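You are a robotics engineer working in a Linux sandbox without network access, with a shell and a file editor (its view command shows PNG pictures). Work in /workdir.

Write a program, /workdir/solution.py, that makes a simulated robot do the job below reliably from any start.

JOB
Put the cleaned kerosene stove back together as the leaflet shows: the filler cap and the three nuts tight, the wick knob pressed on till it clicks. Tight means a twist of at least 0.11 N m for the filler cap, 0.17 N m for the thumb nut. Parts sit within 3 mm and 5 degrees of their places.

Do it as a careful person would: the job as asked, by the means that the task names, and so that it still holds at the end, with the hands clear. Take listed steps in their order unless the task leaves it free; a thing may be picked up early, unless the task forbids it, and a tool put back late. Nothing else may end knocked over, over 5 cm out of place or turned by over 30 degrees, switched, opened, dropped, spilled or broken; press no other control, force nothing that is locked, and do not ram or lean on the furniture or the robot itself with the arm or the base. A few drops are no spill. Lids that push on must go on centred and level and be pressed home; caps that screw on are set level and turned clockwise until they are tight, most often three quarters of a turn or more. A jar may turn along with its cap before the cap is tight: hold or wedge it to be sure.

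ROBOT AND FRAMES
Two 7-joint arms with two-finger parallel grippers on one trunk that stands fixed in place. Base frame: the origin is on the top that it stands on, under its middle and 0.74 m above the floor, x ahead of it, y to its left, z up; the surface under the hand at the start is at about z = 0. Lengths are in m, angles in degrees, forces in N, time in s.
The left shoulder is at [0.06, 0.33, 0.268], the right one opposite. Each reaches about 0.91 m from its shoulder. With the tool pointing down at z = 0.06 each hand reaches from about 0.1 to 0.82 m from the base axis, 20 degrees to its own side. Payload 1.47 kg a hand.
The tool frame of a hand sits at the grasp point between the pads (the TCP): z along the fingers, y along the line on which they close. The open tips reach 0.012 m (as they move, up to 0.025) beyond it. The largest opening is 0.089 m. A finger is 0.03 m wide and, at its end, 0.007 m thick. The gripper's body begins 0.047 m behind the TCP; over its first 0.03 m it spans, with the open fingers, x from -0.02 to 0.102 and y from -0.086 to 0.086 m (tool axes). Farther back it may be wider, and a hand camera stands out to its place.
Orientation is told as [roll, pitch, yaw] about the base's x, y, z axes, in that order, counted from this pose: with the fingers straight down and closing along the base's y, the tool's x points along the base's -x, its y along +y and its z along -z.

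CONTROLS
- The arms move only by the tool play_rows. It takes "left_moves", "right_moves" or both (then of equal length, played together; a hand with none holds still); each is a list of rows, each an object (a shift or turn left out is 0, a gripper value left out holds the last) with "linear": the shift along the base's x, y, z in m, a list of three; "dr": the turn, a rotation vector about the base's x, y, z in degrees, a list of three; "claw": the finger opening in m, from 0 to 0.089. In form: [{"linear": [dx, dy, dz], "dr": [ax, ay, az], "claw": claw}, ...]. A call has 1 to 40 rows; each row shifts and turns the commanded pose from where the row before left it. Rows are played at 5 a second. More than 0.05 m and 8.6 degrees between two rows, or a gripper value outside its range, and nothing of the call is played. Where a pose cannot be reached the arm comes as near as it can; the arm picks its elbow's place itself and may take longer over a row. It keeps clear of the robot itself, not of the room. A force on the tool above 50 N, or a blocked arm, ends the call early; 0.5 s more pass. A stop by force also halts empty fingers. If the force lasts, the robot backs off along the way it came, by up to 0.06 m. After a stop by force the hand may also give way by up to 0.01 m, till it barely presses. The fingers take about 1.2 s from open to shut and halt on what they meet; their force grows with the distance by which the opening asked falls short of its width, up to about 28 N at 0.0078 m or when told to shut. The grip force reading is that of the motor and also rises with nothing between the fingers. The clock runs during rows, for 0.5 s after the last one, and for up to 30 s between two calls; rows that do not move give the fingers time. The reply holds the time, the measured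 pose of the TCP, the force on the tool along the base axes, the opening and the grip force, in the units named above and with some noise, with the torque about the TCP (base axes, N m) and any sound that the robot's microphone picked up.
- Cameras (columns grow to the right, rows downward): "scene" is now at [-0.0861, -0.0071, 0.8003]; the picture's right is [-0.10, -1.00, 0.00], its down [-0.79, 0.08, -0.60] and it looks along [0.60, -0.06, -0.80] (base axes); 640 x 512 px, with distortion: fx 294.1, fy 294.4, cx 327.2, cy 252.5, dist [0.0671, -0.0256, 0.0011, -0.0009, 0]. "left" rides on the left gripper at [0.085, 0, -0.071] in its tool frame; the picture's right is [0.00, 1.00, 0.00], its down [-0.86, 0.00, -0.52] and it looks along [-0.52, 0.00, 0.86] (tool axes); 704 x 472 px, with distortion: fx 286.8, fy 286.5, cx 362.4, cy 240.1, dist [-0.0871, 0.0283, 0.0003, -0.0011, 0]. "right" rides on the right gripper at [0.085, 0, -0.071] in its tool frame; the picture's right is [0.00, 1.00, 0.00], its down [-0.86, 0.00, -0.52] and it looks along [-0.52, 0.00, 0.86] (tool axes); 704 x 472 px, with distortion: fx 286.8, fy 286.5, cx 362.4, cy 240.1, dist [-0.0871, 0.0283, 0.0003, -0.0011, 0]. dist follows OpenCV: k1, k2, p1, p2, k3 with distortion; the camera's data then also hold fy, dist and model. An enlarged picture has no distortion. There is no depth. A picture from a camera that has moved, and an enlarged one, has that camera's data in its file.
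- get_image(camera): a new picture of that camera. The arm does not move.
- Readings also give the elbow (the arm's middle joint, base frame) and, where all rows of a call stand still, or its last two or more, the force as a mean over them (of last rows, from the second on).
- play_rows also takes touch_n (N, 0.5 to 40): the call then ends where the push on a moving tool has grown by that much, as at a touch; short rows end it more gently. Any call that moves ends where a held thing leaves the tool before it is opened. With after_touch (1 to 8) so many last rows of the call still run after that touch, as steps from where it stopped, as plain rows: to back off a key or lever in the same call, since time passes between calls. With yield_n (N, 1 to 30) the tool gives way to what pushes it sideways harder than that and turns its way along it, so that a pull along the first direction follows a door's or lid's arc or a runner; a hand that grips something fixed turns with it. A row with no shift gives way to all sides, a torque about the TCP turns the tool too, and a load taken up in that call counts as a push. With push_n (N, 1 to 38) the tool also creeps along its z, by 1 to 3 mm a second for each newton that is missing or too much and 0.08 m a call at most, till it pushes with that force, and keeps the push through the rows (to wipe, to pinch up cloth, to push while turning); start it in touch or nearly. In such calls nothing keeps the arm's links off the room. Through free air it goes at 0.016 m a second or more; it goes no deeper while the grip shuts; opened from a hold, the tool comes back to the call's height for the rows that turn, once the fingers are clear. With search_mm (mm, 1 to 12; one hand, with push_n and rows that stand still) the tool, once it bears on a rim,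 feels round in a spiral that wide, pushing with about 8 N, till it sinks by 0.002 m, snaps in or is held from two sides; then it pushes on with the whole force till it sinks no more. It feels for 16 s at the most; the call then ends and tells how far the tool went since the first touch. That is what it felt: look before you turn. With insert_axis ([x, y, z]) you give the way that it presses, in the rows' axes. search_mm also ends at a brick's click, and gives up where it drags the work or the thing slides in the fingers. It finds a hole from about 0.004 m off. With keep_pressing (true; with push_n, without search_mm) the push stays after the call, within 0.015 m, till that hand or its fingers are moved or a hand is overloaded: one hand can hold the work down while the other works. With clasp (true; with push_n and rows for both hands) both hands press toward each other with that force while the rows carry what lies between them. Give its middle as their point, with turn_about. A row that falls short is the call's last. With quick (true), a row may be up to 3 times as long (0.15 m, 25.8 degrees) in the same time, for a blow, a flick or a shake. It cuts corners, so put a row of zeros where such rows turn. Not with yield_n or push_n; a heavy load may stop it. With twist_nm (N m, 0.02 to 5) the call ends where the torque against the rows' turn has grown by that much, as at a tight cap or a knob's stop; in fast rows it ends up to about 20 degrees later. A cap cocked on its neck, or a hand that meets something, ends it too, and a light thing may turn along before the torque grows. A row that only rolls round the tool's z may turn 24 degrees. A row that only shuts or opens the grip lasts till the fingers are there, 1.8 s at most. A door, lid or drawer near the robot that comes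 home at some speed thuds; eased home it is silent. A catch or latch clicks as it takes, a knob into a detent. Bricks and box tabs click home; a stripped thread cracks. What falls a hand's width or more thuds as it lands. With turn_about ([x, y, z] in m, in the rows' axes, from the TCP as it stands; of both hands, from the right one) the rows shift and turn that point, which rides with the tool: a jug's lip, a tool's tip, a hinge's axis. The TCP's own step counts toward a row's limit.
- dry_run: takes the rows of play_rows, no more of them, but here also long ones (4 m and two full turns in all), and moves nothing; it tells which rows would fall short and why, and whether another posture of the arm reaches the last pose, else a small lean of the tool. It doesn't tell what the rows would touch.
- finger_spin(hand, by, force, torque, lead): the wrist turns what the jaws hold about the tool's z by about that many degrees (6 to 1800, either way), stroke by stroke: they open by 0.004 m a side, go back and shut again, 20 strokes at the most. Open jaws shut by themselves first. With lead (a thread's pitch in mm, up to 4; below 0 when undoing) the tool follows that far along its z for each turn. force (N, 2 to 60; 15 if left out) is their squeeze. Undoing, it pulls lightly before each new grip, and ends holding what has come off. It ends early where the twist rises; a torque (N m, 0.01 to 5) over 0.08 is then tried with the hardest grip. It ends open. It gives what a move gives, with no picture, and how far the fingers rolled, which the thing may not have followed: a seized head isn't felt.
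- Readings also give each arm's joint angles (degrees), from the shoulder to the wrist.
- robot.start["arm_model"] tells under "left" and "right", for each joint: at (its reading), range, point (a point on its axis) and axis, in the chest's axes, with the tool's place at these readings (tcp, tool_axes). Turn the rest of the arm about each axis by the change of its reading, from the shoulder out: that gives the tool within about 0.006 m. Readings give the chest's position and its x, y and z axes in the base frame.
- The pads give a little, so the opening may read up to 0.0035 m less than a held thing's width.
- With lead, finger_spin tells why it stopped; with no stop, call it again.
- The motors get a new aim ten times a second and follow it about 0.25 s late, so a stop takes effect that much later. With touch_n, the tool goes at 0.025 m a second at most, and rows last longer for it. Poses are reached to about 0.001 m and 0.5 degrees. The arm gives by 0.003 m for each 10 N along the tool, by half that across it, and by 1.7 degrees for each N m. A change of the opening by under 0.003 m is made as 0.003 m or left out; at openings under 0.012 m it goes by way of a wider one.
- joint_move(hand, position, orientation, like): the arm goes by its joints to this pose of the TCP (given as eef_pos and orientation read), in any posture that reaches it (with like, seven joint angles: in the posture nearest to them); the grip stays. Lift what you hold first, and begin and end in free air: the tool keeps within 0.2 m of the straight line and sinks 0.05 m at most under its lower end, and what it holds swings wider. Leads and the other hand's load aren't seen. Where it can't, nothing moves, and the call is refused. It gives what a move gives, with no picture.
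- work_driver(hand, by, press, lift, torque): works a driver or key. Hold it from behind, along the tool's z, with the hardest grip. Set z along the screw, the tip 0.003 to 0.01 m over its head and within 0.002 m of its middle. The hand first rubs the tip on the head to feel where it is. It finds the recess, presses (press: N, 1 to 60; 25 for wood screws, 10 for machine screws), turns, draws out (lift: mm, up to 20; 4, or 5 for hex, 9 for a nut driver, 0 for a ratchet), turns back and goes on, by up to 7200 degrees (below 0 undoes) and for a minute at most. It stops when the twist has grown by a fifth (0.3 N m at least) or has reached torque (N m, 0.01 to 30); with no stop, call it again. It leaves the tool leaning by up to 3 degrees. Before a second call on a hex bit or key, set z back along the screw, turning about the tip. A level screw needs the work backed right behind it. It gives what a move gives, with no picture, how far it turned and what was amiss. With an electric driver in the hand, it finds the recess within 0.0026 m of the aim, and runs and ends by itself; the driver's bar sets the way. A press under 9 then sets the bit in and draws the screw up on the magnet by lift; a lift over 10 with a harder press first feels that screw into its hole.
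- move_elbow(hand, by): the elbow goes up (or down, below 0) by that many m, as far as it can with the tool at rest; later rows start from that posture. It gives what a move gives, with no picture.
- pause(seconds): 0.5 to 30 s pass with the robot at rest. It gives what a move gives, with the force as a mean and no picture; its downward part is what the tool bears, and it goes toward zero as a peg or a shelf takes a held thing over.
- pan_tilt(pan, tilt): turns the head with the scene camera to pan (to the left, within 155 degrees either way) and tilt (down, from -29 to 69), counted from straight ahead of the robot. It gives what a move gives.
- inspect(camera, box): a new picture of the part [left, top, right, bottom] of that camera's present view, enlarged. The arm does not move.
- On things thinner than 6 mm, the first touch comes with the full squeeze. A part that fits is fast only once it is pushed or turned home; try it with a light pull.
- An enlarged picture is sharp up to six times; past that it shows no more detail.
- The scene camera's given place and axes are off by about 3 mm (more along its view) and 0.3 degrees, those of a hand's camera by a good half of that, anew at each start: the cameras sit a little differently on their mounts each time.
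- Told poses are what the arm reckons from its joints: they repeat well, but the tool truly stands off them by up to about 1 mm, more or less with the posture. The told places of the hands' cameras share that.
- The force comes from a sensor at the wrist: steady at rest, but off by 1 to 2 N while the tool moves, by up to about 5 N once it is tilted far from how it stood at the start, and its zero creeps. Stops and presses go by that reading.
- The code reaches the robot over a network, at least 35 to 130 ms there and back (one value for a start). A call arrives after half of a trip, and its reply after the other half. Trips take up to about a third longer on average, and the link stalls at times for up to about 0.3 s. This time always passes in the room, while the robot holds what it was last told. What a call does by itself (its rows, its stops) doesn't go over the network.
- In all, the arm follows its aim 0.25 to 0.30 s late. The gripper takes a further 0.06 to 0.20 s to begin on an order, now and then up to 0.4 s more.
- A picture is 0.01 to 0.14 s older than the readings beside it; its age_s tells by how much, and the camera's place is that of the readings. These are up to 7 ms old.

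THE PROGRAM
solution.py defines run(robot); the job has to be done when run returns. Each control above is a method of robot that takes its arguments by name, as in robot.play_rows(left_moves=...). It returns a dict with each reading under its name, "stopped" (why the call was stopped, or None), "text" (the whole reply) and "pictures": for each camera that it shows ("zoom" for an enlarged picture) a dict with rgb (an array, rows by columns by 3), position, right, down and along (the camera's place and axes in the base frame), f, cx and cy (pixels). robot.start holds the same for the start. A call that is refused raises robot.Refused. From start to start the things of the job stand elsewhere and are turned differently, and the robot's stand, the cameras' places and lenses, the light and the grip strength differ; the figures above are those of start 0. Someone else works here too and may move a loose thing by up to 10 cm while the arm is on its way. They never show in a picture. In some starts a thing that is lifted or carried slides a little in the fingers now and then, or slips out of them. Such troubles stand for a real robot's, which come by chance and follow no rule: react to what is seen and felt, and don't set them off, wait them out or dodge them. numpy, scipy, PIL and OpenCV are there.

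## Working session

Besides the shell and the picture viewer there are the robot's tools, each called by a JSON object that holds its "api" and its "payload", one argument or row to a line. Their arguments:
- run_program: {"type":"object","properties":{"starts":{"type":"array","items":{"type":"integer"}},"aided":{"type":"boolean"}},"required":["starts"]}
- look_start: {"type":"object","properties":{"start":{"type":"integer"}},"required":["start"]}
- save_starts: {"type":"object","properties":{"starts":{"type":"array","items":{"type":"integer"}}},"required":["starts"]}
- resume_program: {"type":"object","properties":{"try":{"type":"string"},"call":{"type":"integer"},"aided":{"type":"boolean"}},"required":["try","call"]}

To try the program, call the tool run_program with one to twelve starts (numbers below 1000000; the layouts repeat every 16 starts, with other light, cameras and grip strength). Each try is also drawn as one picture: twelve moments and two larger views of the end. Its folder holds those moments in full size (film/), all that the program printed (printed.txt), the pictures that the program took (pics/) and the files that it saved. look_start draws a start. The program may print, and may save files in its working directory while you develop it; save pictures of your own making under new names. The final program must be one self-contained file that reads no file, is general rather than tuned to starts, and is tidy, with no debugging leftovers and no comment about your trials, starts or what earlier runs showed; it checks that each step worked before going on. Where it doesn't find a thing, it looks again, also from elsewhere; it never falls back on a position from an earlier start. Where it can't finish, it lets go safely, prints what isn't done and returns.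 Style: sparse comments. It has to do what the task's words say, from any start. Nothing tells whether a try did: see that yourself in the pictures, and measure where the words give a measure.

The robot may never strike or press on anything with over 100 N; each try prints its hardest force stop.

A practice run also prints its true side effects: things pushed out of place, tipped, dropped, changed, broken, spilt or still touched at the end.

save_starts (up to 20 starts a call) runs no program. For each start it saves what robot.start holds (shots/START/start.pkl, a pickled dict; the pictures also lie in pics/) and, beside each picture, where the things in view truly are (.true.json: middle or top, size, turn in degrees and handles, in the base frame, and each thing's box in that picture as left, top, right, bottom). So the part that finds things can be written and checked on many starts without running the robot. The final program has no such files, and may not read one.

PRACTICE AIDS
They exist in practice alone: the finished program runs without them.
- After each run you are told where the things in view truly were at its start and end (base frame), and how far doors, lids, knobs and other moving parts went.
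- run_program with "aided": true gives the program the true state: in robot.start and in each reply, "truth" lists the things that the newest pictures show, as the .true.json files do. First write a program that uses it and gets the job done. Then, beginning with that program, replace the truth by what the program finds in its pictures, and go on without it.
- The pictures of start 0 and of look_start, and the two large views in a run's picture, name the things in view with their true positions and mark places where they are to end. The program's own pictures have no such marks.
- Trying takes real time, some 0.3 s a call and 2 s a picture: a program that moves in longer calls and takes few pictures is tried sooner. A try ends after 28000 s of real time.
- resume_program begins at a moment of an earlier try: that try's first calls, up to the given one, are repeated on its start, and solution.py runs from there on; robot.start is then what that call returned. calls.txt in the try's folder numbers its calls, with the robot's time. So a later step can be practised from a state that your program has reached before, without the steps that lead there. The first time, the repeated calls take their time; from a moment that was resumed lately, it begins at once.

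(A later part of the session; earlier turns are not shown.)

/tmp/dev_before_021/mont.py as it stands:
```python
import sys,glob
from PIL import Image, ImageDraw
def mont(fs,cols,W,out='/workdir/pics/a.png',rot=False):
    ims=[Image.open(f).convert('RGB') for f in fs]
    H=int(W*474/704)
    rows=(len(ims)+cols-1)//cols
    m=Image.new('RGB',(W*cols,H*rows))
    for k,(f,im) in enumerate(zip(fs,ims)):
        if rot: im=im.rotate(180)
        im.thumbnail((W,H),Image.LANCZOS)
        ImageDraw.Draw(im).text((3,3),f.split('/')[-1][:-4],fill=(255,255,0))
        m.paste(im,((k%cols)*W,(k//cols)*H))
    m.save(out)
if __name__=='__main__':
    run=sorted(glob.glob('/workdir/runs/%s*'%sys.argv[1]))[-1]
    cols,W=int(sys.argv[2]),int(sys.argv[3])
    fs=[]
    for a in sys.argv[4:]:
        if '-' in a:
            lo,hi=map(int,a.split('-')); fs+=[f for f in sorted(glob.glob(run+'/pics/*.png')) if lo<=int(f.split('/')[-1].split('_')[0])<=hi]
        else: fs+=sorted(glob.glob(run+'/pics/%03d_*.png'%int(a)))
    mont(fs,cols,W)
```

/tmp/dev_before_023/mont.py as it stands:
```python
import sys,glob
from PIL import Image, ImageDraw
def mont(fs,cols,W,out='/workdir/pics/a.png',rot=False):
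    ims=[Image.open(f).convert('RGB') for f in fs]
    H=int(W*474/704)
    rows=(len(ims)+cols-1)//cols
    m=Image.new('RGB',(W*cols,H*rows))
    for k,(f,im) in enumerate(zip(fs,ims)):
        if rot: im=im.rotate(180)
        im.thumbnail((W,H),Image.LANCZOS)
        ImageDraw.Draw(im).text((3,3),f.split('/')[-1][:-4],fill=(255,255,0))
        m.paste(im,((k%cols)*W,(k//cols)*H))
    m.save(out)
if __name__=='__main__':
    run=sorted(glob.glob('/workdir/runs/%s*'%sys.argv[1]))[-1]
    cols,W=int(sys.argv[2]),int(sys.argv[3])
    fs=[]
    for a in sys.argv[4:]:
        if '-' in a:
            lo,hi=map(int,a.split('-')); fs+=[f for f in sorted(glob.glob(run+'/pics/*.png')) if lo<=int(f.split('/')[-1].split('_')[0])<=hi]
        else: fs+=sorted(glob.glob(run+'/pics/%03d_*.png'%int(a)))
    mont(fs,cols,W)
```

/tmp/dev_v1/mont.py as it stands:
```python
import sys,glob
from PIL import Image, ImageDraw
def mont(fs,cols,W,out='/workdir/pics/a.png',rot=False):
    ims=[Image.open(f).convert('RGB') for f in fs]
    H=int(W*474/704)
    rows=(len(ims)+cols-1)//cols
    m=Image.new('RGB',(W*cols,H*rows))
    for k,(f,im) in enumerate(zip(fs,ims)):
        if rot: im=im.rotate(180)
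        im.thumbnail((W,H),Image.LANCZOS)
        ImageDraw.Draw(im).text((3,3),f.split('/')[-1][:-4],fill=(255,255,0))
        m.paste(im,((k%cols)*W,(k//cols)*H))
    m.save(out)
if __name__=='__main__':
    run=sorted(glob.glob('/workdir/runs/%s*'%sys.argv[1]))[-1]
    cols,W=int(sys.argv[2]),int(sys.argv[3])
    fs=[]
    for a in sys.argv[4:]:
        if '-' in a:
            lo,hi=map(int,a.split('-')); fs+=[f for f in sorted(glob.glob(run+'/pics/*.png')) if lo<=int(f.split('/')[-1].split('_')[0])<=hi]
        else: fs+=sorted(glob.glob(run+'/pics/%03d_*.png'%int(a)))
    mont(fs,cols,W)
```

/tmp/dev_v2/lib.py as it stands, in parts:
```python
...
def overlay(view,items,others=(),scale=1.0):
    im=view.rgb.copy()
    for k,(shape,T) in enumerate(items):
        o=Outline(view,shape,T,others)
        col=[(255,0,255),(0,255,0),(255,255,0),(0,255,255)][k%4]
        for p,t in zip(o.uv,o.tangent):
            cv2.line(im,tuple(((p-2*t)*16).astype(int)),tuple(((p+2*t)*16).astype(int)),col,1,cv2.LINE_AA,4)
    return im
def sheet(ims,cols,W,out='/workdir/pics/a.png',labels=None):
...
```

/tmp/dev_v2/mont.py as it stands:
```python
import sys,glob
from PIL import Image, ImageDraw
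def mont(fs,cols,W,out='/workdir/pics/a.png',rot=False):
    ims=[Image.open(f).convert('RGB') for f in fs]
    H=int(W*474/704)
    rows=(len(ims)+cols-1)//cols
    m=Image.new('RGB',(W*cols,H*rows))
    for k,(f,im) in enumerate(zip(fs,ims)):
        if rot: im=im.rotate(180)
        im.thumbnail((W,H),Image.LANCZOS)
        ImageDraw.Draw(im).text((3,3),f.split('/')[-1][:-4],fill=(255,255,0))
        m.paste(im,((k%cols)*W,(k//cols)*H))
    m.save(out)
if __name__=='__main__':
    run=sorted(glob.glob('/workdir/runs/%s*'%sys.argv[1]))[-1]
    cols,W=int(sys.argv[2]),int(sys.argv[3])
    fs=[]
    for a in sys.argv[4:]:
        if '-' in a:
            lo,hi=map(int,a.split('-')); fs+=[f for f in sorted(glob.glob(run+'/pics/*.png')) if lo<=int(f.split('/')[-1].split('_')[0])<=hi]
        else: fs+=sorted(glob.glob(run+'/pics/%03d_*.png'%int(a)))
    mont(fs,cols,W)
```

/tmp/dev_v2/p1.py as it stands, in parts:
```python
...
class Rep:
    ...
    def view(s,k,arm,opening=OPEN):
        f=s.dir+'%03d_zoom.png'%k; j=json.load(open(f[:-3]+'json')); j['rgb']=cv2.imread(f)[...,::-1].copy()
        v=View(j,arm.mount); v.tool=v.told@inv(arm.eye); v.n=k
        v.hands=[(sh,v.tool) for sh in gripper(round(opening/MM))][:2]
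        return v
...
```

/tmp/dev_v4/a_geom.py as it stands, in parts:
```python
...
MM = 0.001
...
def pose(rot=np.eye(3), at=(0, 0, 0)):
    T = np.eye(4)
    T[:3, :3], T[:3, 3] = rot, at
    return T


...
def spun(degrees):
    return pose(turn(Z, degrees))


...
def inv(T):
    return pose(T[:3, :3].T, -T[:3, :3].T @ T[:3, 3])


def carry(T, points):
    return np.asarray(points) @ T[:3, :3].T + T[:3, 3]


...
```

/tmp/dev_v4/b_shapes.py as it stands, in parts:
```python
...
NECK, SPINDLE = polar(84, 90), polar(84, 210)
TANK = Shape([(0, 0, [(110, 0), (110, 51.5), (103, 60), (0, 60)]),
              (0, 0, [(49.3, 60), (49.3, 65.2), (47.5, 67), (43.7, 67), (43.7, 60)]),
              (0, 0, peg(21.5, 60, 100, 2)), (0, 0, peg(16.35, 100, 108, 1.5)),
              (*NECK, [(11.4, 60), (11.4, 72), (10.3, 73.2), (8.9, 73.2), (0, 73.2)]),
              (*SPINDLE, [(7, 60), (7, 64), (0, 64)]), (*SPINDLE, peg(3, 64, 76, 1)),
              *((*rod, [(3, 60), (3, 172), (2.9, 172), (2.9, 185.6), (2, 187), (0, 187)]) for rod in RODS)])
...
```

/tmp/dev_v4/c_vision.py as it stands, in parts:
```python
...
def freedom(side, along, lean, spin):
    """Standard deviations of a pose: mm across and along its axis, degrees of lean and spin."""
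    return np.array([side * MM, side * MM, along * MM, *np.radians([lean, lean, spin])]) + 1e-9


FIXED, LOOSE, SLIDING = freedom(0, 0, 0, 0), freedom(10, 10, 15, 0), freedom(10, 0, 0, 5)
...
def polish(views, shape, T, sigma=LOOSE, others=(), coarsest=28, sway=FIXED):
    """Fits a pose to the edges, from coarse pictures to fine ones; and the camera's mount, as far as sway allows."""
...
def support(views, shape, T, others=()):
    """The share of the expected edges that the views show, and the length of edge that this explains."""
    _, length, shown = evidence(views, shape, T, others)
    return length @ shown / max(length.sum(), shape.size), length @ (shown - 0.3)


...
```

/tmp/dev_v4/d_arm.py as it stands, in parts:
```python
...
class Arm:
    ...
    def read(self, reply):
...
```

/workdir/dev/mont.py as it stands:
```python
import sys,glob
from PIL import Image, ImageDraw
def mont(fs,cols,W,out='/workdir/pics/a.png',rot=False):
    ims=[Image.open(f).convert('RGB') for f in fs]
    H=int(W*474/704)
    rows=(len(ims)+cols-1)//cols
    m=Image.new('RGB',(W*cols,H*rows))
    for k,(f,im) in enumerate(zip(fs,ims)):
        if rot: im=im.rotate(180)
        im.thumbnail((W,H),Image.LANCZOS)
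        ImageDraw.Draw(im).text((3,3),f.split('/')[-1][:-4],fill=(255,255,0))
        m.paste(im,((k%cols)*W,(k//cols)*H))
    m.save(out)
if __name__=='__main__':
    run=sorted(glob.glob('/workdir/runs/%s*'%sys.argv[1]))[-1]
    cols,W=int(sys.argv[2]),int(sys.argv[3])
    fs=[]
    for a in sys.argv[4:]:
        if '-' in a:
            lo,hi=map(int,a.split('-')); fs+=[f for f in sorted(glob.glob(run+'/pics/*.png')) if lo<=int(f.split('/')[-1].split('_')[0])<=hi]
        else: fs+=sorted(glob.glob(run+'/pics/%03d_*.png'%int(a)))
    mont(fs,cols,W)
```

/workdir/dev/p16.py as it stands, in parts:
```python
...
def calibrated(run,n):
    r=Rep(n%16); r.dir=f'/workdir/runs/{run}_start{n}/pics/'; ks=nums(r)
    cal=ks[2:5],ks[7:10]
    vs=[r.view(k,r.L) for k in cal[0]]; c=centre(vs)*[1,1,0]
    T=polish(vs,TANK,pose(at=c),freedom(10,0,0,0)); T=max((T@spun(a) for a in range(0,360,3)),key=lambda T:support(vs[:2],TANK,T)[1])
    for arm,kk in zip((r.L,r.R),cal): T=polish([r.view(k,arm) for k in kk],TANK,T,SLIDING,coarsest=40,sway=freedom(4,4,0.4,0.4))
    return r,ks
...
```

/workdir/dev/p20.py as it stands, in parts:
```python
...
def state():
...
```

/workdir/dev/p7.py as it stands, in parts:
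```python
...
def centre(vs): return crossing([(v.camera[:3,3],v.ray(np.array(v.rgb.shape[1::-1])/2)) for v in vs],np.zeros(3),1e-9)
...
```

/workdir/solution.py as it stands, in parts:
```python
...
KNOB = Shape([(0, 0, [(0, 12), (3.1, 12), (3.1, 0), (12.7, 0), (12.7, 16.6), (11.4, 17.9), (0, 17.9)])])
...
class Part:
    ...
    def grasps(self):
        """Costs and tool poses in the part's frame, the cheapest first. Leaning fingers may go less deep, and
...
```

```bash
cd /workdir; sed -n 1,40p dev/p8.py | cut -c1-260; grep -n "class Rep" -A28 dev/p1.py | cut -c1-240; ls runs/036_start144/pics | grep png | sed 's/_.*//' | sort -n | sed -n 30,70p | tr '\n' ' '; cat runs/036_start144/pics/103_zoom.json | head -c 900; sed -n 385,515p solution.py
```

```text
exec(open('/workdir/dev/p7.py').read().split("if __name__=='__main__':\n    lying")[0])
sets=pickle.load(open('/tmp/inner.pkl','rb'))
seen=set(); keep=[]
for n,ks,vs,m in sets:
    if (n,ks[0]) in seen: continue
    seen|={(n,k) for k in ks}
    if (n,ks[0]) not in ((99,335),(111,306),(115,320)): keep.append((n,ks,vs,m))
def filled(v,m,size=4.5):
    k=int(size*MM*v.scale(m))//2*2+1; w=copy.copy(v)
    w.show(cv2.morphologyEx(v.rgb,cv2.MORPH_CLOSE,cv2.getStructuringElement(cv2.MORPH_ELLIPSE,(k,k))),v.f,v.centre); return w
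def desc(T,vs): return '%s t%.0f y%.0f s%.2f'%((INNER.middle(T)*1e3).round().astype(int),tilt(T),bearing(T[:3,2]),support(vs,INNER,T)[0])
if __name__=='__main__':
  for n,ks,vs,m in keep[int(sys.argv[1])::2]:
    g=[INNER.posed(m,rot) for rot in sphere(15)]; d=0.008+0.2*INNER.size; fs=[filled(v,m) for v in vs]
    a,_=search(vs,INNER,g,d,LOOSE if 0 else freedom(10,10,15,0),(),8); b,_=search(fs,INNER,g,d,freedom(10,10,15,0),(),8)
    c,_=search(fs,INNER,g,d,freedom(10,10,15,0),(),30)
    print(n,ks[0],'now',desc(a,vs),'| filled',desc(b,fs),'| 30',desc(c,fs),flush=True)
3:class Rep:
4-    def __init__(s,n,run='025'):
5-        s.dir=f'/workdir/runs/{run}_start{n}/pics/'; s.job=setup(n); s.L,s.R=s.job.arms
6-    def view(s,k,arm,opening=OPEN):
7-        f=s.dir+'%03d_zoom.png'%k; j=json.load(open(f[:-3]+'json')); j['rgb']=cv2.imread(f)[...,::-1].copy()
8-        v=View(j,arm.mount); v.tool=v.told@inv(arm.eye); v.n=k
9-        v.hands=[(sh,v.tool) for sh in gripper(round(opening/MM))][:2]
10-        return v
11-def pr(n,T): print(n,(T[:3,3]*1e3).round(2),'yaw %.2f'%bearing(T[:3,0]),'tilt %.2f'%tilt(T))
12-if __name__=='__main__':
13-    r=Rep(106); job=r.job; vs=[r.view(k,r.L) for k in (15,17,21)]; job.tank=max((job.tank@spun(a) for a in range(0,360,2)),key=lambda T:support(vs,TANK,T)[1]); pr('tank',job.tank)
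14-    for arm,ks in ((r.L,(15,17,21)),(r.R,(34,37,41))):
15-        vs=[r.view(k,arm) for k in ks]
16-        T=polish(vs,TANK,job.tank,SLIDING,coarsest=40,sway=freedom(4,4,0.4,0.4)); pr(arm.name,T); print(arm.mount*1e3)
17-    for p in job.parts[:10]:
18-        p.place=job.seats(p)[0]; p.done=True; job.stove=job.stove.joined(p.shape,p.place[:3,3])
19-    plate=job.parts[10]
20-    vs=[r.view(k,r.L) for k in (614,616,618)]
21-    P,sh=job.fit(plate,vs,PLATE.middle(plate.at)); pr('plate',P); 
22-    pickle.dump((r.L.mount,r.R.mount,T,P),open('/tmp/p1.pkl','wb'))
23-    ims=[]
24-    for a,b,c in ((630,631,632),(635,636,637),(726,727,728),(731,732,733),(798,799,800),(861,862,863),(867,868,869)):
25-        wide,own,side=r.view(a,r.L,0.067),r.view(b,r.L,0.067),r.view(c,r.R)
26-        side.hands+=[(s_,own.tool) for s_ in gripper(67)]
27-        g=min(((cost+angle((own.tool@inv(g))[:3,2],Z),g) for cost,g in plate.grasps()),key=lambda x:x[0])[1]
28-        held=own.tool@inv(g)
29-        if angle(held[:3,2],Z)>5: print('?')
30-        # which flip: centre must be over the tank
31-        cands=[own.tool@inv(g) for _,g in plate.grasps()]
066 068 069 076 079 082 086 095 096 097 102 103 104 107 108 109 112 113 114 118 119 120 133 134 135 138 139 140 145 146 147 150 151 152 156 157 158 161 162 163 200 {"position": [0.4464, 0.0139, 0.1955], "right": [-0.8555, -0.5178, -0.0048], "down": [-0.4539, 0.7454, 0.4881], "along": [-0.2492, 0.4198, -0.8728], "f": 837.9, "cx": 354.0, "cy": 56.7, "age_s": 0.033}        windows = np.lib.stride_tricks.sliding_window_view(maps, (2 * reach + 1,) * 2, axis=(1, 2))
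        return np.tensordot(self.length.astype(np.float32), windows[direction, v, u], 1) - 0.2 * self.length.sum()


def freedom(side, along, lean, spin):
    """Standard deviations of a pose: mm across and along its axis, degrees of lean and spin."""
    return np.array([side * MM, side * MM, along * MM, *np.radians([lean, lean, spin])]) + 1e-9


FIXED, LOOSE, SLIDING = freedom(0, 0, 0, 0), freedom(10, 10, 15, 0), freedom(10, 0, 0, 5)


def thinned(views, shape, T, pixels, half=1.6):
    parts = (view.around(shape.middle(T), half * shape.size, pixels / shape.size) for view in views)
    return [part for part in parts if part is not None]


def polish(views, shape, T, sigma=LOOSE, others=(), coarsest=28, sway=FIXED):
    """Fits a pose to the edges, from coarse pictures to fine ones; and the camera's mount, as far as sway allows."""
    drift, prior, finest = np.zeros(12), np.r_[sigma, sway] ** -2, shape.size * FINEST
    for pixels in np.geomspace(coarsest, finest, 1 + int(np.log2(finest / coarsest) + 0.5)):
        scaled = thinned(views, shape, T, pixels)
        for reach in (4, 3, 2) if scaled else ():
            rows, offsets, weights = [], [], []
            for view in scaled:
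                outline = Outline(view, shape, T, others)
                offset, weight = outline.match(reach)
                noise = np.hypot(0.4, 0.2 * MM * view.scale(shape.middle(T)))
                rows.append(np.c_[outline.by_pose, outline.by_mount])
                offsets.append(offset)
                weights.append(weight * 40 / max(len(weight), 100) / noise ** 2)
            J, offset, weight, x = np.vstack(rows), np.concatenate(offsets), np.concatenate(weights), np.zeros(12)
            for _ in range(5):
                w = weight / (1 + ((offset - J @ x) / (0.3 * reach)) ** 2)
                x = np.linalg.solve(J.T @ (J * w[:, None]) + np.diag(prior), J.T @ (w * offset) - prior * drift)
            T, drift = T @ nudge(x[:6]), drift + x
            views[0].mount += x[6:]
    return T


def evidence(views, shape, T, others):
    """The normals and lengths of the expected edges, and how clearly each is shown."""
    rows = [np.zeros((0, 4))]
    for view in thinned(views, shape, T, shape.size * FINEST):
        outline = Outline(view, shape, T, others)
        offset, weight = outline.match(2.5)
        rows.append(np.c_[outline.normal, outline.length, weight * np.exp(-(offset / 1.5) ** 2)])
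    rows = np.vstack(rows)
    return rows[:, :2], rows[:, 2], rows[:, 3]


def support(views, shape, T, others=()):
    """The share of the expected edges that the views show, and the length of edge that this explains."""
    _, length, shown = evidence(views, shape, T, others)
    return length @ shown / max(length.sum(), shape.size), length @ (shown - 0.3)


def firmness(view, shape, T, others=()):
    """One view's support in the direction that has least of it, which tells a rod from a mere line."""
    T = polish([view], shape, T, freedom(2, 2, 1, 0), others)
    normal, length, shown = evidence([view], shape, T, others)
    expected = normal.T * length @ normal + 0.05 * shape.size * np.eye(2)
    return np.linalg.eigvals(np.linalg.solve(expected, normal.T * (length * shown) @ normal)).real.min()


def sphere(step, limit=180):
    """Directions about step degrees apart, up to limit degrees from the vertical."""
    return [turn(Z, around) @ turn(Y, lean)
            for lean in np.arange(0, limit + 1, step)
            for around in np.linspace(0, 360, max(1, round(360 * np.sin(np.radians(lean)) / step)), endpoint=False)]


def crossing(rays, near, weight=0.02):
    """The point nearest to some (eye, direction) rays, drawn a little toward near."""
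    forms = [np.eye(3) - np.outer(d, d) for _, d in rays]
    return np.linalg.solve(sum(forms) + weight * np.eye(3), sum(F @ e for F, (e, _) in zip(forms, rays)) + weight * near)


def rank(views, shape, guesses, doubt, others=(), mask=lambda view: 1):
    """The guesses, each moved sideways by up to doubt onto the edges within the mask, the best first."""
    middles = np.array([shape.middle(T) for T in guesses])
    centre = middles.mean(0)
    spread = np.linalg.norm(middles - centre, axis=1).max()
    coarse = thinned(views, shape, shape.posed(centre, np.eye(3)), 26, 1.3 + (doubt + spread) / shape.size)
    reaches = [max(2, int(doubt * view.scale(centre))) for view in coarse]
    maps = [np.pad(view.edge_maps() * mask(view), ((0, 0), (r, r), (r, r))) for view, r in zip(coarse, reaches)]
    ranked = []
    for T, middle in zip(guesses, middles):
        total, rays = 0.0, []
        for view, edge_map, reach in zip(coarse, maps, reaches):
            score = Outline(view, shape, T, others).sweep(edge_map, reach)
            v, u = np.unravel_index(np.argmax(score), score.shape)
            if score[v, u] > 0:
                total += score[v, u] * view.f / view.scale(middle)
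                rays.append((view.camera[:3, 3], view.ray(view.project(middle) + [u - reach, v - reach])))
        ranked.append((total, shape.posed(crossing(rays, middle), T[:3, :3])))
    return sorted(ranked, key=lambda item: -item[0])


def search(views, shape, guesses, doubt, sigma=LOOSE, others=(), keep=6):
    """The best pose that can be had from the guesses, with its support."""
    def polished(views):
        return [polish(views, shape, T, sigma, others) for _, T in rank(views, shape, guesses, doubt, others)[:keep]]

    def slid(poses):
        return [polish(views, shape, T @ shift(z=by * MM), sigma, others, 100) for T in poses for by in (-3, 0, 3)]

    def best(fits):
        (share, _), T = max(((support(views, shape, T, others), T) for T in fits), key=lambda item: item[0][1])
        return T, share

    if shape is not INNER:
        return best(polished(views))
    # Its perforations can lead a coarse fit astray, and its ends look much alike.
    plain = [view.filled(4.5 * MM * view.scale(guesses[0][:3, 3])) for view in views]
    T, share = best(polished(views) + slid(polished(plain)))
    return max((T, share), best(slid([shape.end_for_end(T)])), key=lambda fit: fit[1])


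def colour_share(views, shape, T, tint, others=()):
    """How much of the visible surface has the tint."""
    skin, values = shape.skin(shape.size / 6), [np.zeros(1)]
    for view in thinned(views, shape, T, 40):
        points = carry(T, skin[~shape.hides(carry(inv(T), view.camera[:3, 3]), skin)])
        points = points[~view.covered(points, others)]
        if len(points):
            values.append(lookup(view.tint(tint), view.project(points)[None])[0])
    return np.concatenate(values).mean()


OPEN, WRIST, LINKS = 0.089, 0.247, np.array([0.2977, 0.3512])
```

```bash
cd /workdir/dev; cat > p26.py <<'EOF'
exec(open('/workdir/dev/p20.py').read().split("def state():")[0])
def prep():
    r,ks=calibrated('036',144); job=r.job
    vs=[r.view(k,r.L) for k in ks[2:5]]; c=centre(vs)*[1,1,0]
    T=polish(vs,TANK,pose(at=c),freedom(10,0,0,0)); T=max((T@spun(a) for a in range(0,360,3)),key=lambda T:support(vs[:2],TANK,T)[1]); job.tank=polish(vs,TANK,T,SLIDING)
    return r,job
if __name__=='__main__':
    r,job=prep(); knob=job.parts[0]; pr('tank',job.tank); sp=carry(job.tank,np.r_[np.array(SPINDLE)*MM,0]); print('spindle',sp*1e3)
    for k in (86,95,96,102,103,107,108,112,113,118,119,133,134,138,139,145,150,156,161):
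        for a in (r.L,r.R):
            v=r.view(k,a)
        print(k,(v.tool[:3,3]*1e3).round(1),'z',v.tool[:3,2].round(2),'y',v.tool[:3,1].round(2), 'off',(carry(inv(v.tool),np.r_[sp[:2],v.tool[2,3]])*1e3).round(1))
EOF
python3 p26.py; python3 mont.py 036_start144 4 480 96 97 103 104 108 109 113 114 119 120 134 135
```

```text
tank [447.4   13.02  -0.  ] yaw -88.84 tilt 0.00
spindle [403.9321  84.9041  -0.    ]
86 [632.3 396.2  80.3] z [-0. -0. -1.] y [ 0.2  -0.98  0.  ] off [-286.7  258.6    0.7]
95 [404.1  85.1 235.9] z [-0. -0. -1.] y [-0.86 -0.51  0.01] off [0.1 0.2 0. ]
96 [404.2  85.2 235.9] z [-0. -0. -1.] y [-0.86 -0.51  0.01] off [0.1 0.3 0. ]
102 [403.8  85.3 121.1] z [ 0.02 -0.03 -1.  ] y [-0.86 -0.52 -0.01] off [0.4 0.1 0. ]
103 [403.8  85.3 121.1] z [ 0.02 -0.03 -1.  ] y [-0.86 -0.52 -0.01] off [0.4 0.1 0. ]
107 [407.6  87.7 120.2] z [ 0.02 -0.02 -1.  ] y [-0.88 -0.48 -0.01] off [ 0.7  4.6 -0. ]
108 [407.7  87.7 120.2] z [ 0.02 -0.02 -1.  ] y [-0.88 -0.48 -0.01] off [ 0.6  4.7 -0. ]
112 [403.9  85.2 121. ] z [ 0.02 -0.02 -1.  ] y [-0.86 -0.51 -0.01] off [0.2 0.1 0. ]
113 [403.9  85.2 121. ] z [ 0.02 -0.02 -1.  ] y [-0.86 -0.51 -0.01] off [0.2 0.1 0. ]
118 [406.6  88.  120.9] z [ 0.02 -0.03 -1.  ] y [-0.88 -0.48 -0.01] off [1.5 3.9 0. ]
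119 [406.6  88.  120.8] z [ 0.02 -0.03 -1.  ] y [-0.88 -0.48 -0.01] off [1.5 3.9 0. ]
133 [412.5  89.2 238.2] z [ 0.01 -0.02 -1.  ] y [-0.91 -0.42 -0.  ] off [ 0.3  9.6 -0. ]
134 [412.5  89.2 238.2] z [ 0.01 -0.02 -1.  ] y [-0.91 -0.42 -0.  ] off [ 0.3  9.6 -0. ]
138 [403.6  85.2 236.7] z [ 0.06 -0.04 -1.  ] y [-0.86 -0.51 -0.03] off [ 0.4 -0.2  0. ]
139 [403.6  85.2 236.7] z [ 0.06 -0.04 -1.  ] y [-0.86 -0.51 -0.03] off [ 0.4 -0.2  0. ]
145 [402.8  85.1 118.9] z [ 0.07 -0.06 -1.  ] y [-0.86 -0.51 -0.04] off [ 0.7 -0.9  0.1]
150 [406.4  87.4 118.8] z [ 0.08 -0.05 -1.  ] y [-0.88 -0.47 -0.05] off [ 1.1  3.3 -0.1]
156 [412.   89.8 119.5] z [ 0.07 -0.04 -1.  ] y [-0.91 -0.41 -0.05] off [ 1.2  9.4 -0.4]
161 [415.4  91.3 119.5] z [ 0.06 -0.05 -1.  ] y [-0.93 -0.37 -0.04] off [ 1.7 13.  -0.4]
```

View /workdir/pics/a.png

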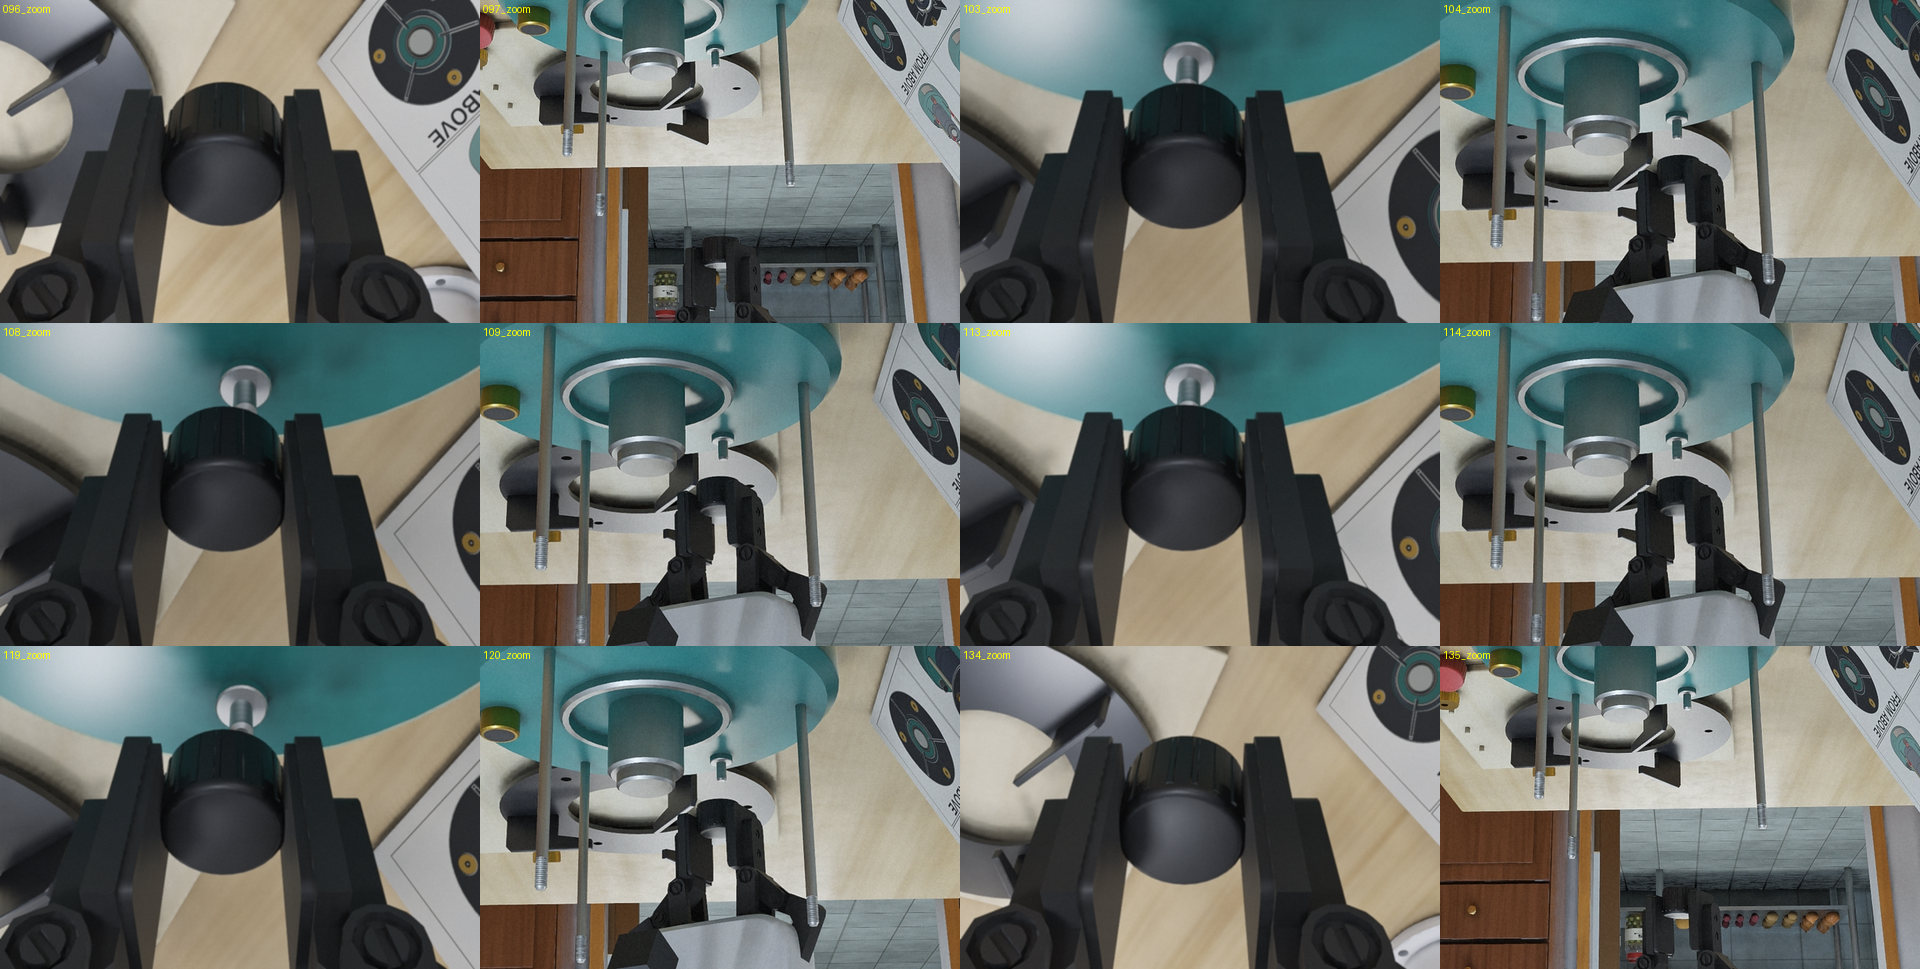

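```bash
cd /workdir/dev; cat > p27.py <<'EOF'
exec(open('/workdir/dev/p26.py').read().split("if __name__=='__main__':")[0])
r,job=prep(); knob=job.parts[0]; T0=job.tank; pr('tank',T0); ims=[]
for a,b,c in ((95,96,97),(102,103,104),(107,108,109),(112,113,114),(118,119,120),(145,146,147),(150,151,152)):
    wide,own,side=r.view(a,r.L,0.025),r.view(b,r.L,0.025),r.view(c,r.R)
    held=own.tool@inv(knob.grasps()[0][1]); oth=[(KNOB,held)]
    T=polish([wide],TANK,T0,freedom(5,0,0,2),oth,coarsest=40); pr('%d track'%a,T); print('  support',support([wide],TANK,T,oth),support([wide],TANK,T0,oth))
    T2=polish([wide,own],TANK,T,freedom(2,0,0,1),oth,coarsest=100); pr('   fine',T2); print('  support',support([wide,own],TANK,T2,oth),support([wide,own],TANK,T0,oth))
    if a in (102,107,145): ims+=[overlay(wide,[(TANK,T0)],oth),overlay(wide,[(TANK,T)],oth)]
sheet(ims,2,800)
EOF
python3 p27.py; sed -n 245,384p ../solution.py; sed -n 186,212p ../solution.py
```

```text
tank [447.4   13.02  -0.  ] yaw -88.84 tilt 0.00
95 track [447.23  12.96  -0.  ] yaw -88.92 tilt 0.00
  support (np.float64(0.6163782425664561), np.float64(1.0107128235622382)) (np.float64(0.611173032290621), np.float64(0.9952097566249347))
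   fine [447.24  12.96  -0.  ] yaw -88.92 tilt 0.00
  support (np.float64(0.6173007966591477), np.float64(1.0136594977322497)) (np.float64(0.6111730322906213), np.float64(0.9952097566249352))
102 track [447.46  13.13  -0.  ] yaw -91.58 tilt 0.00
  support (np.float64(0.5754743926919645), np.float64(0.6880228010413088)) (np.float64(0.6557133567973829), np.float64(0.8711155479729764))
   fine [447.44  13.14  -0.  ] yaw -91.45 tilt 0.00
  support (np.float64(0.5797221027639718), np.float64(0.7728144698409238)) (np.float64(0.6640933422900982), np.float64(0.984699621887378))
107 track [447.44  13.21  -0.  ] yaw -88.87 tilt 0.00
  support (np.float64(0.6775931929960344), np.float64(0.9278883593616396)) (np.float64(0.6593235483800789), np.float64(0.8833181239519843))
   fine [447.45  13.2   -0.  ] yaw -88.87 tilt 0.00
  support (np.float64(0.6855422540676014), np.float64(1.0428086895661823)) (np.float64(0.6687977172465924), np.float64(0.9982753999672276))
112 track [447.3   13.21  -0.  ] yaw -91.69 tilt 0.00
  support (np.float64(0.5733510774668198), np.float64(0.6782751241729927)) (np.float64(0.6401933857602263), np.float64(0.8400097658516195))
   fine [447.31  13.19  -0.  ] yaw -91.50 tilt 0.00
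  support (np.float64(0.5761190016396122), np.float64(0.7574978306964879)) (np.float64(0.653606827609321), np.float64(0.9681868573002539))
118 track [447.36  13.13  -0.  ] yaw -88.84 tilt 0.00
  support (np.float64(0.6433325228424528), np.float64(0.8372748217782469)) (np.float64(0.6384800885338923), np.float64(0.8259914255498173))
   fine [447.39  13.1   -0.  ] yaw -88.83 tilt 0.00
  support (np.float64(0.6486310321555436), np.float64(0.942445864874199)) (np.float64(0.6462975095588522), np.float64(0.936983532483797))
145 track [447.36  13.25  -0.  ] yaw -88.88 tilt 0.00
  support (np.float64(0.6470685569662887), np.float64(0.8678845324972662)) (np.float64(0.6167185423088889), np.float64(0.7903529074594016))
   fine [447.37  13.24  -0.  ] yaw -88.90 tilt 0.00
  support (np.float64(0.6405322159107695), np.float64(0.9382930350618579)) (np.float64(0.6137871340792475), np.float64(0.8610006959605574))
150 track [447.61  13.11  -0.  ] yaw -88.90 tilt 0.00
  support (np.float64(0.6455301036333325), np.float64(0.8547291806616419)) (np.float64(0.6225579167114889), np.float64(0.8056432058436905))
   fine [447.61  13.11   0.  ] yaw -88.89 tilt 0.00
  support (np.float64(0.6429200916327678), np.float64(0.9266026177858664)) (np.float64(0.6189599359768373), np.float64(0.8716181370127989))

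def least(*values):
    return np.minimum.reduce(values)


TINTS = {"red": lambda light, red, blue: least(red - 0.25, blue + 0.12) * 6,
         "brass": lambda light, red, blue: least(-blue - 0.17, 0.5 * -blue - red + 0.03) * 8,
         "dark": lambda light, red, blue: least((-light - 0.35) * 4, (red + 0.3) * 8, (0.12 - red) * 10, (blue + 0.04) * 10),
         "pale": lambda light, red, blue: least((light + 0.6) * 4, (red + 0.3) * 8, (0.08 - red) * 10, blue * 15),
         "wood": lambda light, red, blue: least((light + 0.45) * 5, (0.07 - abs(red)) * 20, (0.1 - abs(blue)) * 15),
         "paper": lambda light, red, blue: (blue - 0.1) * 10}


def lookup(image, uv):
    uv = np.asarray(uv, np.float32)
    return cv2.remap(image, uv[..., 0], uv[..., 1], cv2.INTER_LINEAR, borderMode=cv2.BORDER_REPLICATE)


class View:
    """An undistorted picture; mount is its camera's calibration, shared by all its pictures."""

    def __init__(self, picture, mount, hands=(), table=None):
        axes = Rotation.from_matrix(np.c_[picture["right"], picture["down"], picture["along"]])
        self.told, self.mount, self.hands = pose(axes.as_matrix(), picture["position"]), mount, list(hands)
        self.table = table
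        self.show(picture["rgb"], picture["f"], np.array([picture["cx"], picture["cy"]]))

    def show(self, rgb, f, centre):
        self.rgb, self.f, self.centre = rgb, f, centre
        self.log = cv2.GaussianBlur(np.log(rgb.astype(np.float32) + 25), (0, 0), 0.7)

    @property
    def camera(self):
        return self.told @ nudge(self.mount)

    def project(self, points):
        q = carry(inv(self.camera), points)
        return self.centre + self.f * q[..., :2] / np.maximum(q[..., 2:], 0.01)

    def ray(self, uv):
        uv = (np.asarray(uv, float) - self.centre) / self.f
        return unit(np.concatenate([uv, np.ones_like(uv[..., :1])], -1) @ self.camera[:3, :3].T)

    def at_height(self, uv, z):
        eye, ray = self.camera[:3, 3], self.ray(uv)
        return eye + ray * (z - eye[2]) / np.minimum(ray[..., 2:], -1e-3)

    def scale(self, point):
        return self.f / max(carry(inv(self.camera), point)[2], 0.03)

    def inside(self, uv, margin=3):
        return ((uv > margin) & (uv < np.array(self.rgb.shape[1::-1]) - margin)).all(-1)

    def covered(self, points, others=()):
        hidden = ~self.inside(self.project(points)) | (carry(inv(self.camera), points)[:, 2] < 0.02)
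        eye = self.camera[:3, 3]
        for shape, T in [*self.hands, *others]:
            hidden |= shape.hides(carry(inv(T), eye), carry(inv(T), points))
        return hidden

    def around(self, point, half, scale):
        """The square round a point, thinned to at most scale pixels a metre; None if out of sight."""
        here, uv = self.scale(point), self.project(point)
        low, high = np.clip(uv + np.c_[[-1.4, 1.4]] * half * here, 0, self.rgb.shape[1::-1]).astype(int)
        k = min(1.0, scale / here)
        if min(high - low) * k < 9:
            return None
        rgb = cv2.resize(self.rgb[low[1]:high[1], low[0]:high[0]], None, fx=k, fy=k, interpolation=cv2.INTER_AREA)
        part = copy.copy(self)
        part.show(rgb, self.f * k, (self.centre - low + 0.5) * k - 0.5)
        return part

    def filled(self, pixels):
        """The view without its dark spots up to that width."""
        view, disc = copy.copy(self), cv2.getStructuringElement(cv2.MORPH_ELLIPSE, (int(pixels) | 1,) * 2)
        view.show(cv2.morphologyEx(self.rgb, cv2.MORPH_CLOSE, disc), self.f, self.centre)
        return view

    def tint(self, name):
        """How well each pixel fits a tint, from 0 to 1; colours count from that of the table."""
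        r, g, b = np.moveaxis(self.log - self.table, -1, 0)
        return np.clip(0.5 + TINTS[name]((r + g + b) / 3, r - g, b - g), 0, 1).astype(np.float32)

    def silhouette(self, things):
        mask = np.zeros(self.rgb.shape[:2], np.uint8)
        for shape, T in things:
            uv = self.project(carry(T, shape.skin(5 * MM)))
            mask[tuple(uv[self.inside(uv, 0)].astype(int).T[::-1])] = 1
        return cv2.morphologyEx(mask, cv2.MORPH_CLOSE, np.ones((9, 9)))

    def edge_maps(self):
        """Edge strength from 0 to 1 for eight directions of the normal."""
        gy, gx = np.gradient(self.log, axis=(0, 1))
        across = np.array([np.linalg.norm(gx * np.cos(a) + gy * np.sin(a), axis=2) for a in np.arange(8) * np.pi / 8])
        clean = np.maximum(across - 1.5 * np.roll(across, 4, axis=0), 0)
        clean = np.maximum(clean - 0.5 * ndimage.gaussian_filter(clean, (0, 2, 2)), 0)
        return (clean / (clean + 0.7 * EDGE)).astype(np.float32)


class Outline:
    """The edges of a posed shape that a view should show, and how they move with the pose."""

    def __init__(self, view, shape, T, others=()):
        self.view = view
        rel = inv(view.camera) @ T
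        eye = inv(rel)[:3, 3]
        points, along = shape.edges(eye)
        facing = np.flatnonzero(~shape.hides(eye, points))
        shown = facing[~view.covered(carry(T, points[facing]), others)]
        points, along = points[shown], along[shown] @ rel[:3, :3].T
        q = carry(rel, points)
        flat = q[:, :2] / q[:, 2:]
        self.uv = view.centre + view.f * flat
        step = along[:, :2] - flat * along[:, 2:]
        self.length, self.tangent = np.linalg.norm(step, axis=1), unit(step)
        self.normal = self.tangent[:, ::-1] * [-1, 1]
        pull = np.c_[self.normal, -(self.normal * flat).sum(1)] * view.f / q[:, 2:]
        local = pull @ rel[:3, :3]
        self.by_pose = np.c_[local, np.cross(points, local)]
        self.by_mount = -np.c_[pull, np.cross(q, pull)]

    def match(self, reach):
        """Offset in pixels to the likeliest edge near each point, and its weight from 0 to 1."""
        if not len(self.uv):
            return np.zeros(0), np.zeros(0)
        span = int(reach) + 2
        line = self.uv[:, None] + np.arange(-span - 2, span + 3)[:, None] * self.normal[:, None]
        colour = sum(lookup(self.view.log, line + k * self.tangent[:, None]) for k in (-2, 0, 2)) / 3
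        slope = np.linalg.norm(colour[:, 2:] - colour[:, :-2], axis=2) / 2
        before, here, after = slope[:, :-2], slope[:, 1:-1], slope[:, 2:]
        offset = np.arange(-span, span + 1) + (before - after) / np.minimum(2 * (before - 2 * here + after), -1e-9)
        weight = ((here > before) & (here >= after)) * here ** 2 / (here ** 2 + EDGE ** 2)
        best = np.arange(len(line)), np.argmax(weight * np.exp(-2 * np.minimum(np.abs(offset) / reach, 9) ** 2), 1)
        found = np.abs(offset[best]) < reach
        return np.where(found, offset[best], 0), weight[best] * found

    def sweep(self, maps, reach):
        """Edge score for every shift of the outline by up to reach pixels; maps are padded by reach."""
        direction = np.round(np.arctan2(self.normal[:, 1], self.normal[:, 0]) * 8 / np.pi).astype(int) % 8
        u, v = np.round(self.uv).astype(int).T
    return radius * heading(degrees)[:2]


RODS = [polar(88, a) for a in (30, 150, 270)]
NECK, SPINDLE = polar(84, 90), polar(84, 210)
TANK = Shape([(0, 0, [(110, 0), (110, 51.5), (103, 60), (0, 60)]),
              (0, 0, [(49.3, 60), (49.3, 65.2), (47.5, 67), (43.7, 67), (43.7, 60)]),
              (0, 0, peg(21.5, 60, 100, 2)), (0, 0, peg(16.35, 100, 108, 1.5)),
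              (*NECK, [(11.4, 60), (11.4, 72), (10.3, 73.2), (8.9, 73.2), (0, 73.2)]),
              (*SPINDLE, [(7, 60), (7, 64), (0, 64)]), (*SPINDLE, peg(3, 64, 76, 1)),
              *((*rod, [(3, 60), (3, 172), (2.9, 172), (2.9, 185.6), (2, 187), (0, 187)]) for rod in RODS)])
PLATE = Shape([(0, 0, tube(56, 109.8, 4)), *((*rod, [(3.6, 4), (3.6, 3.9)]) for rod in RODS)],
              [(a, (r0, -2, z0), (r1, 2, 34)) for a in (90, 210, 330) for r0, r1, z0 in ((36.5, 64, 25), (64, 105, 4))])
KNOB = Shape([(0, 0, [(0, 12), (3.1, 12), (3.1, 0), (12.7, 0), (12.7, 16.6), (11.4, 17.9), (0, 17.9)])])
CAP = Shape([(0, 0, [(0, 13), (12, 13), (12, 0), (15.2, 0), (15.2, 15.7), (0, 15.7)])])
RING = Shape([(0, 0, [(22, 0), (26, 0), (26, 43.8), (24.9, 45), (22, 45), (22, 0)])])
GUIDE = Shape([(0, 0, tube(26.45, 30, 38))])
INNER = Shape([(0, 0, [(0, 63), (17, 63), (17, 0), (20, 0), (20, 63)]), (0, 0, [(20, 63), (23, 63), (23, 66), (0, 70)])])
OUTER = Shape([(0, 0, tube(26.5, 30, 68))])
CHIMNEY = Shape([(0, 0, tube(49.7, 52.9, 106, (18, 88)))])
POST = Shape([(0, 0, tube(3.5, 8, 112))])
NUT = Shape([(0, 0, [(3.3, 0), (7.25, 0), (7.25, 4)]), (0, 0, [(7.25, 4), (12.5, 4), (12.5, 14), (3.3, 14), (3.3, 0)])])
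REVERSIBLE = GUIDE, OUTER, CHIMNEY, POST
GROUND = Shape([(0, 0, [(0, 0), (30, 0)])])
LEAFLET = Shape(boxes=[(0, (-195, -212, 30 * k), (-15 * k, 212, 30 * k + 30)) for k in range(9)])
LEDGE = np.linspace([-134, -210, 265], [-134, 210, 265], 22) * MM
```

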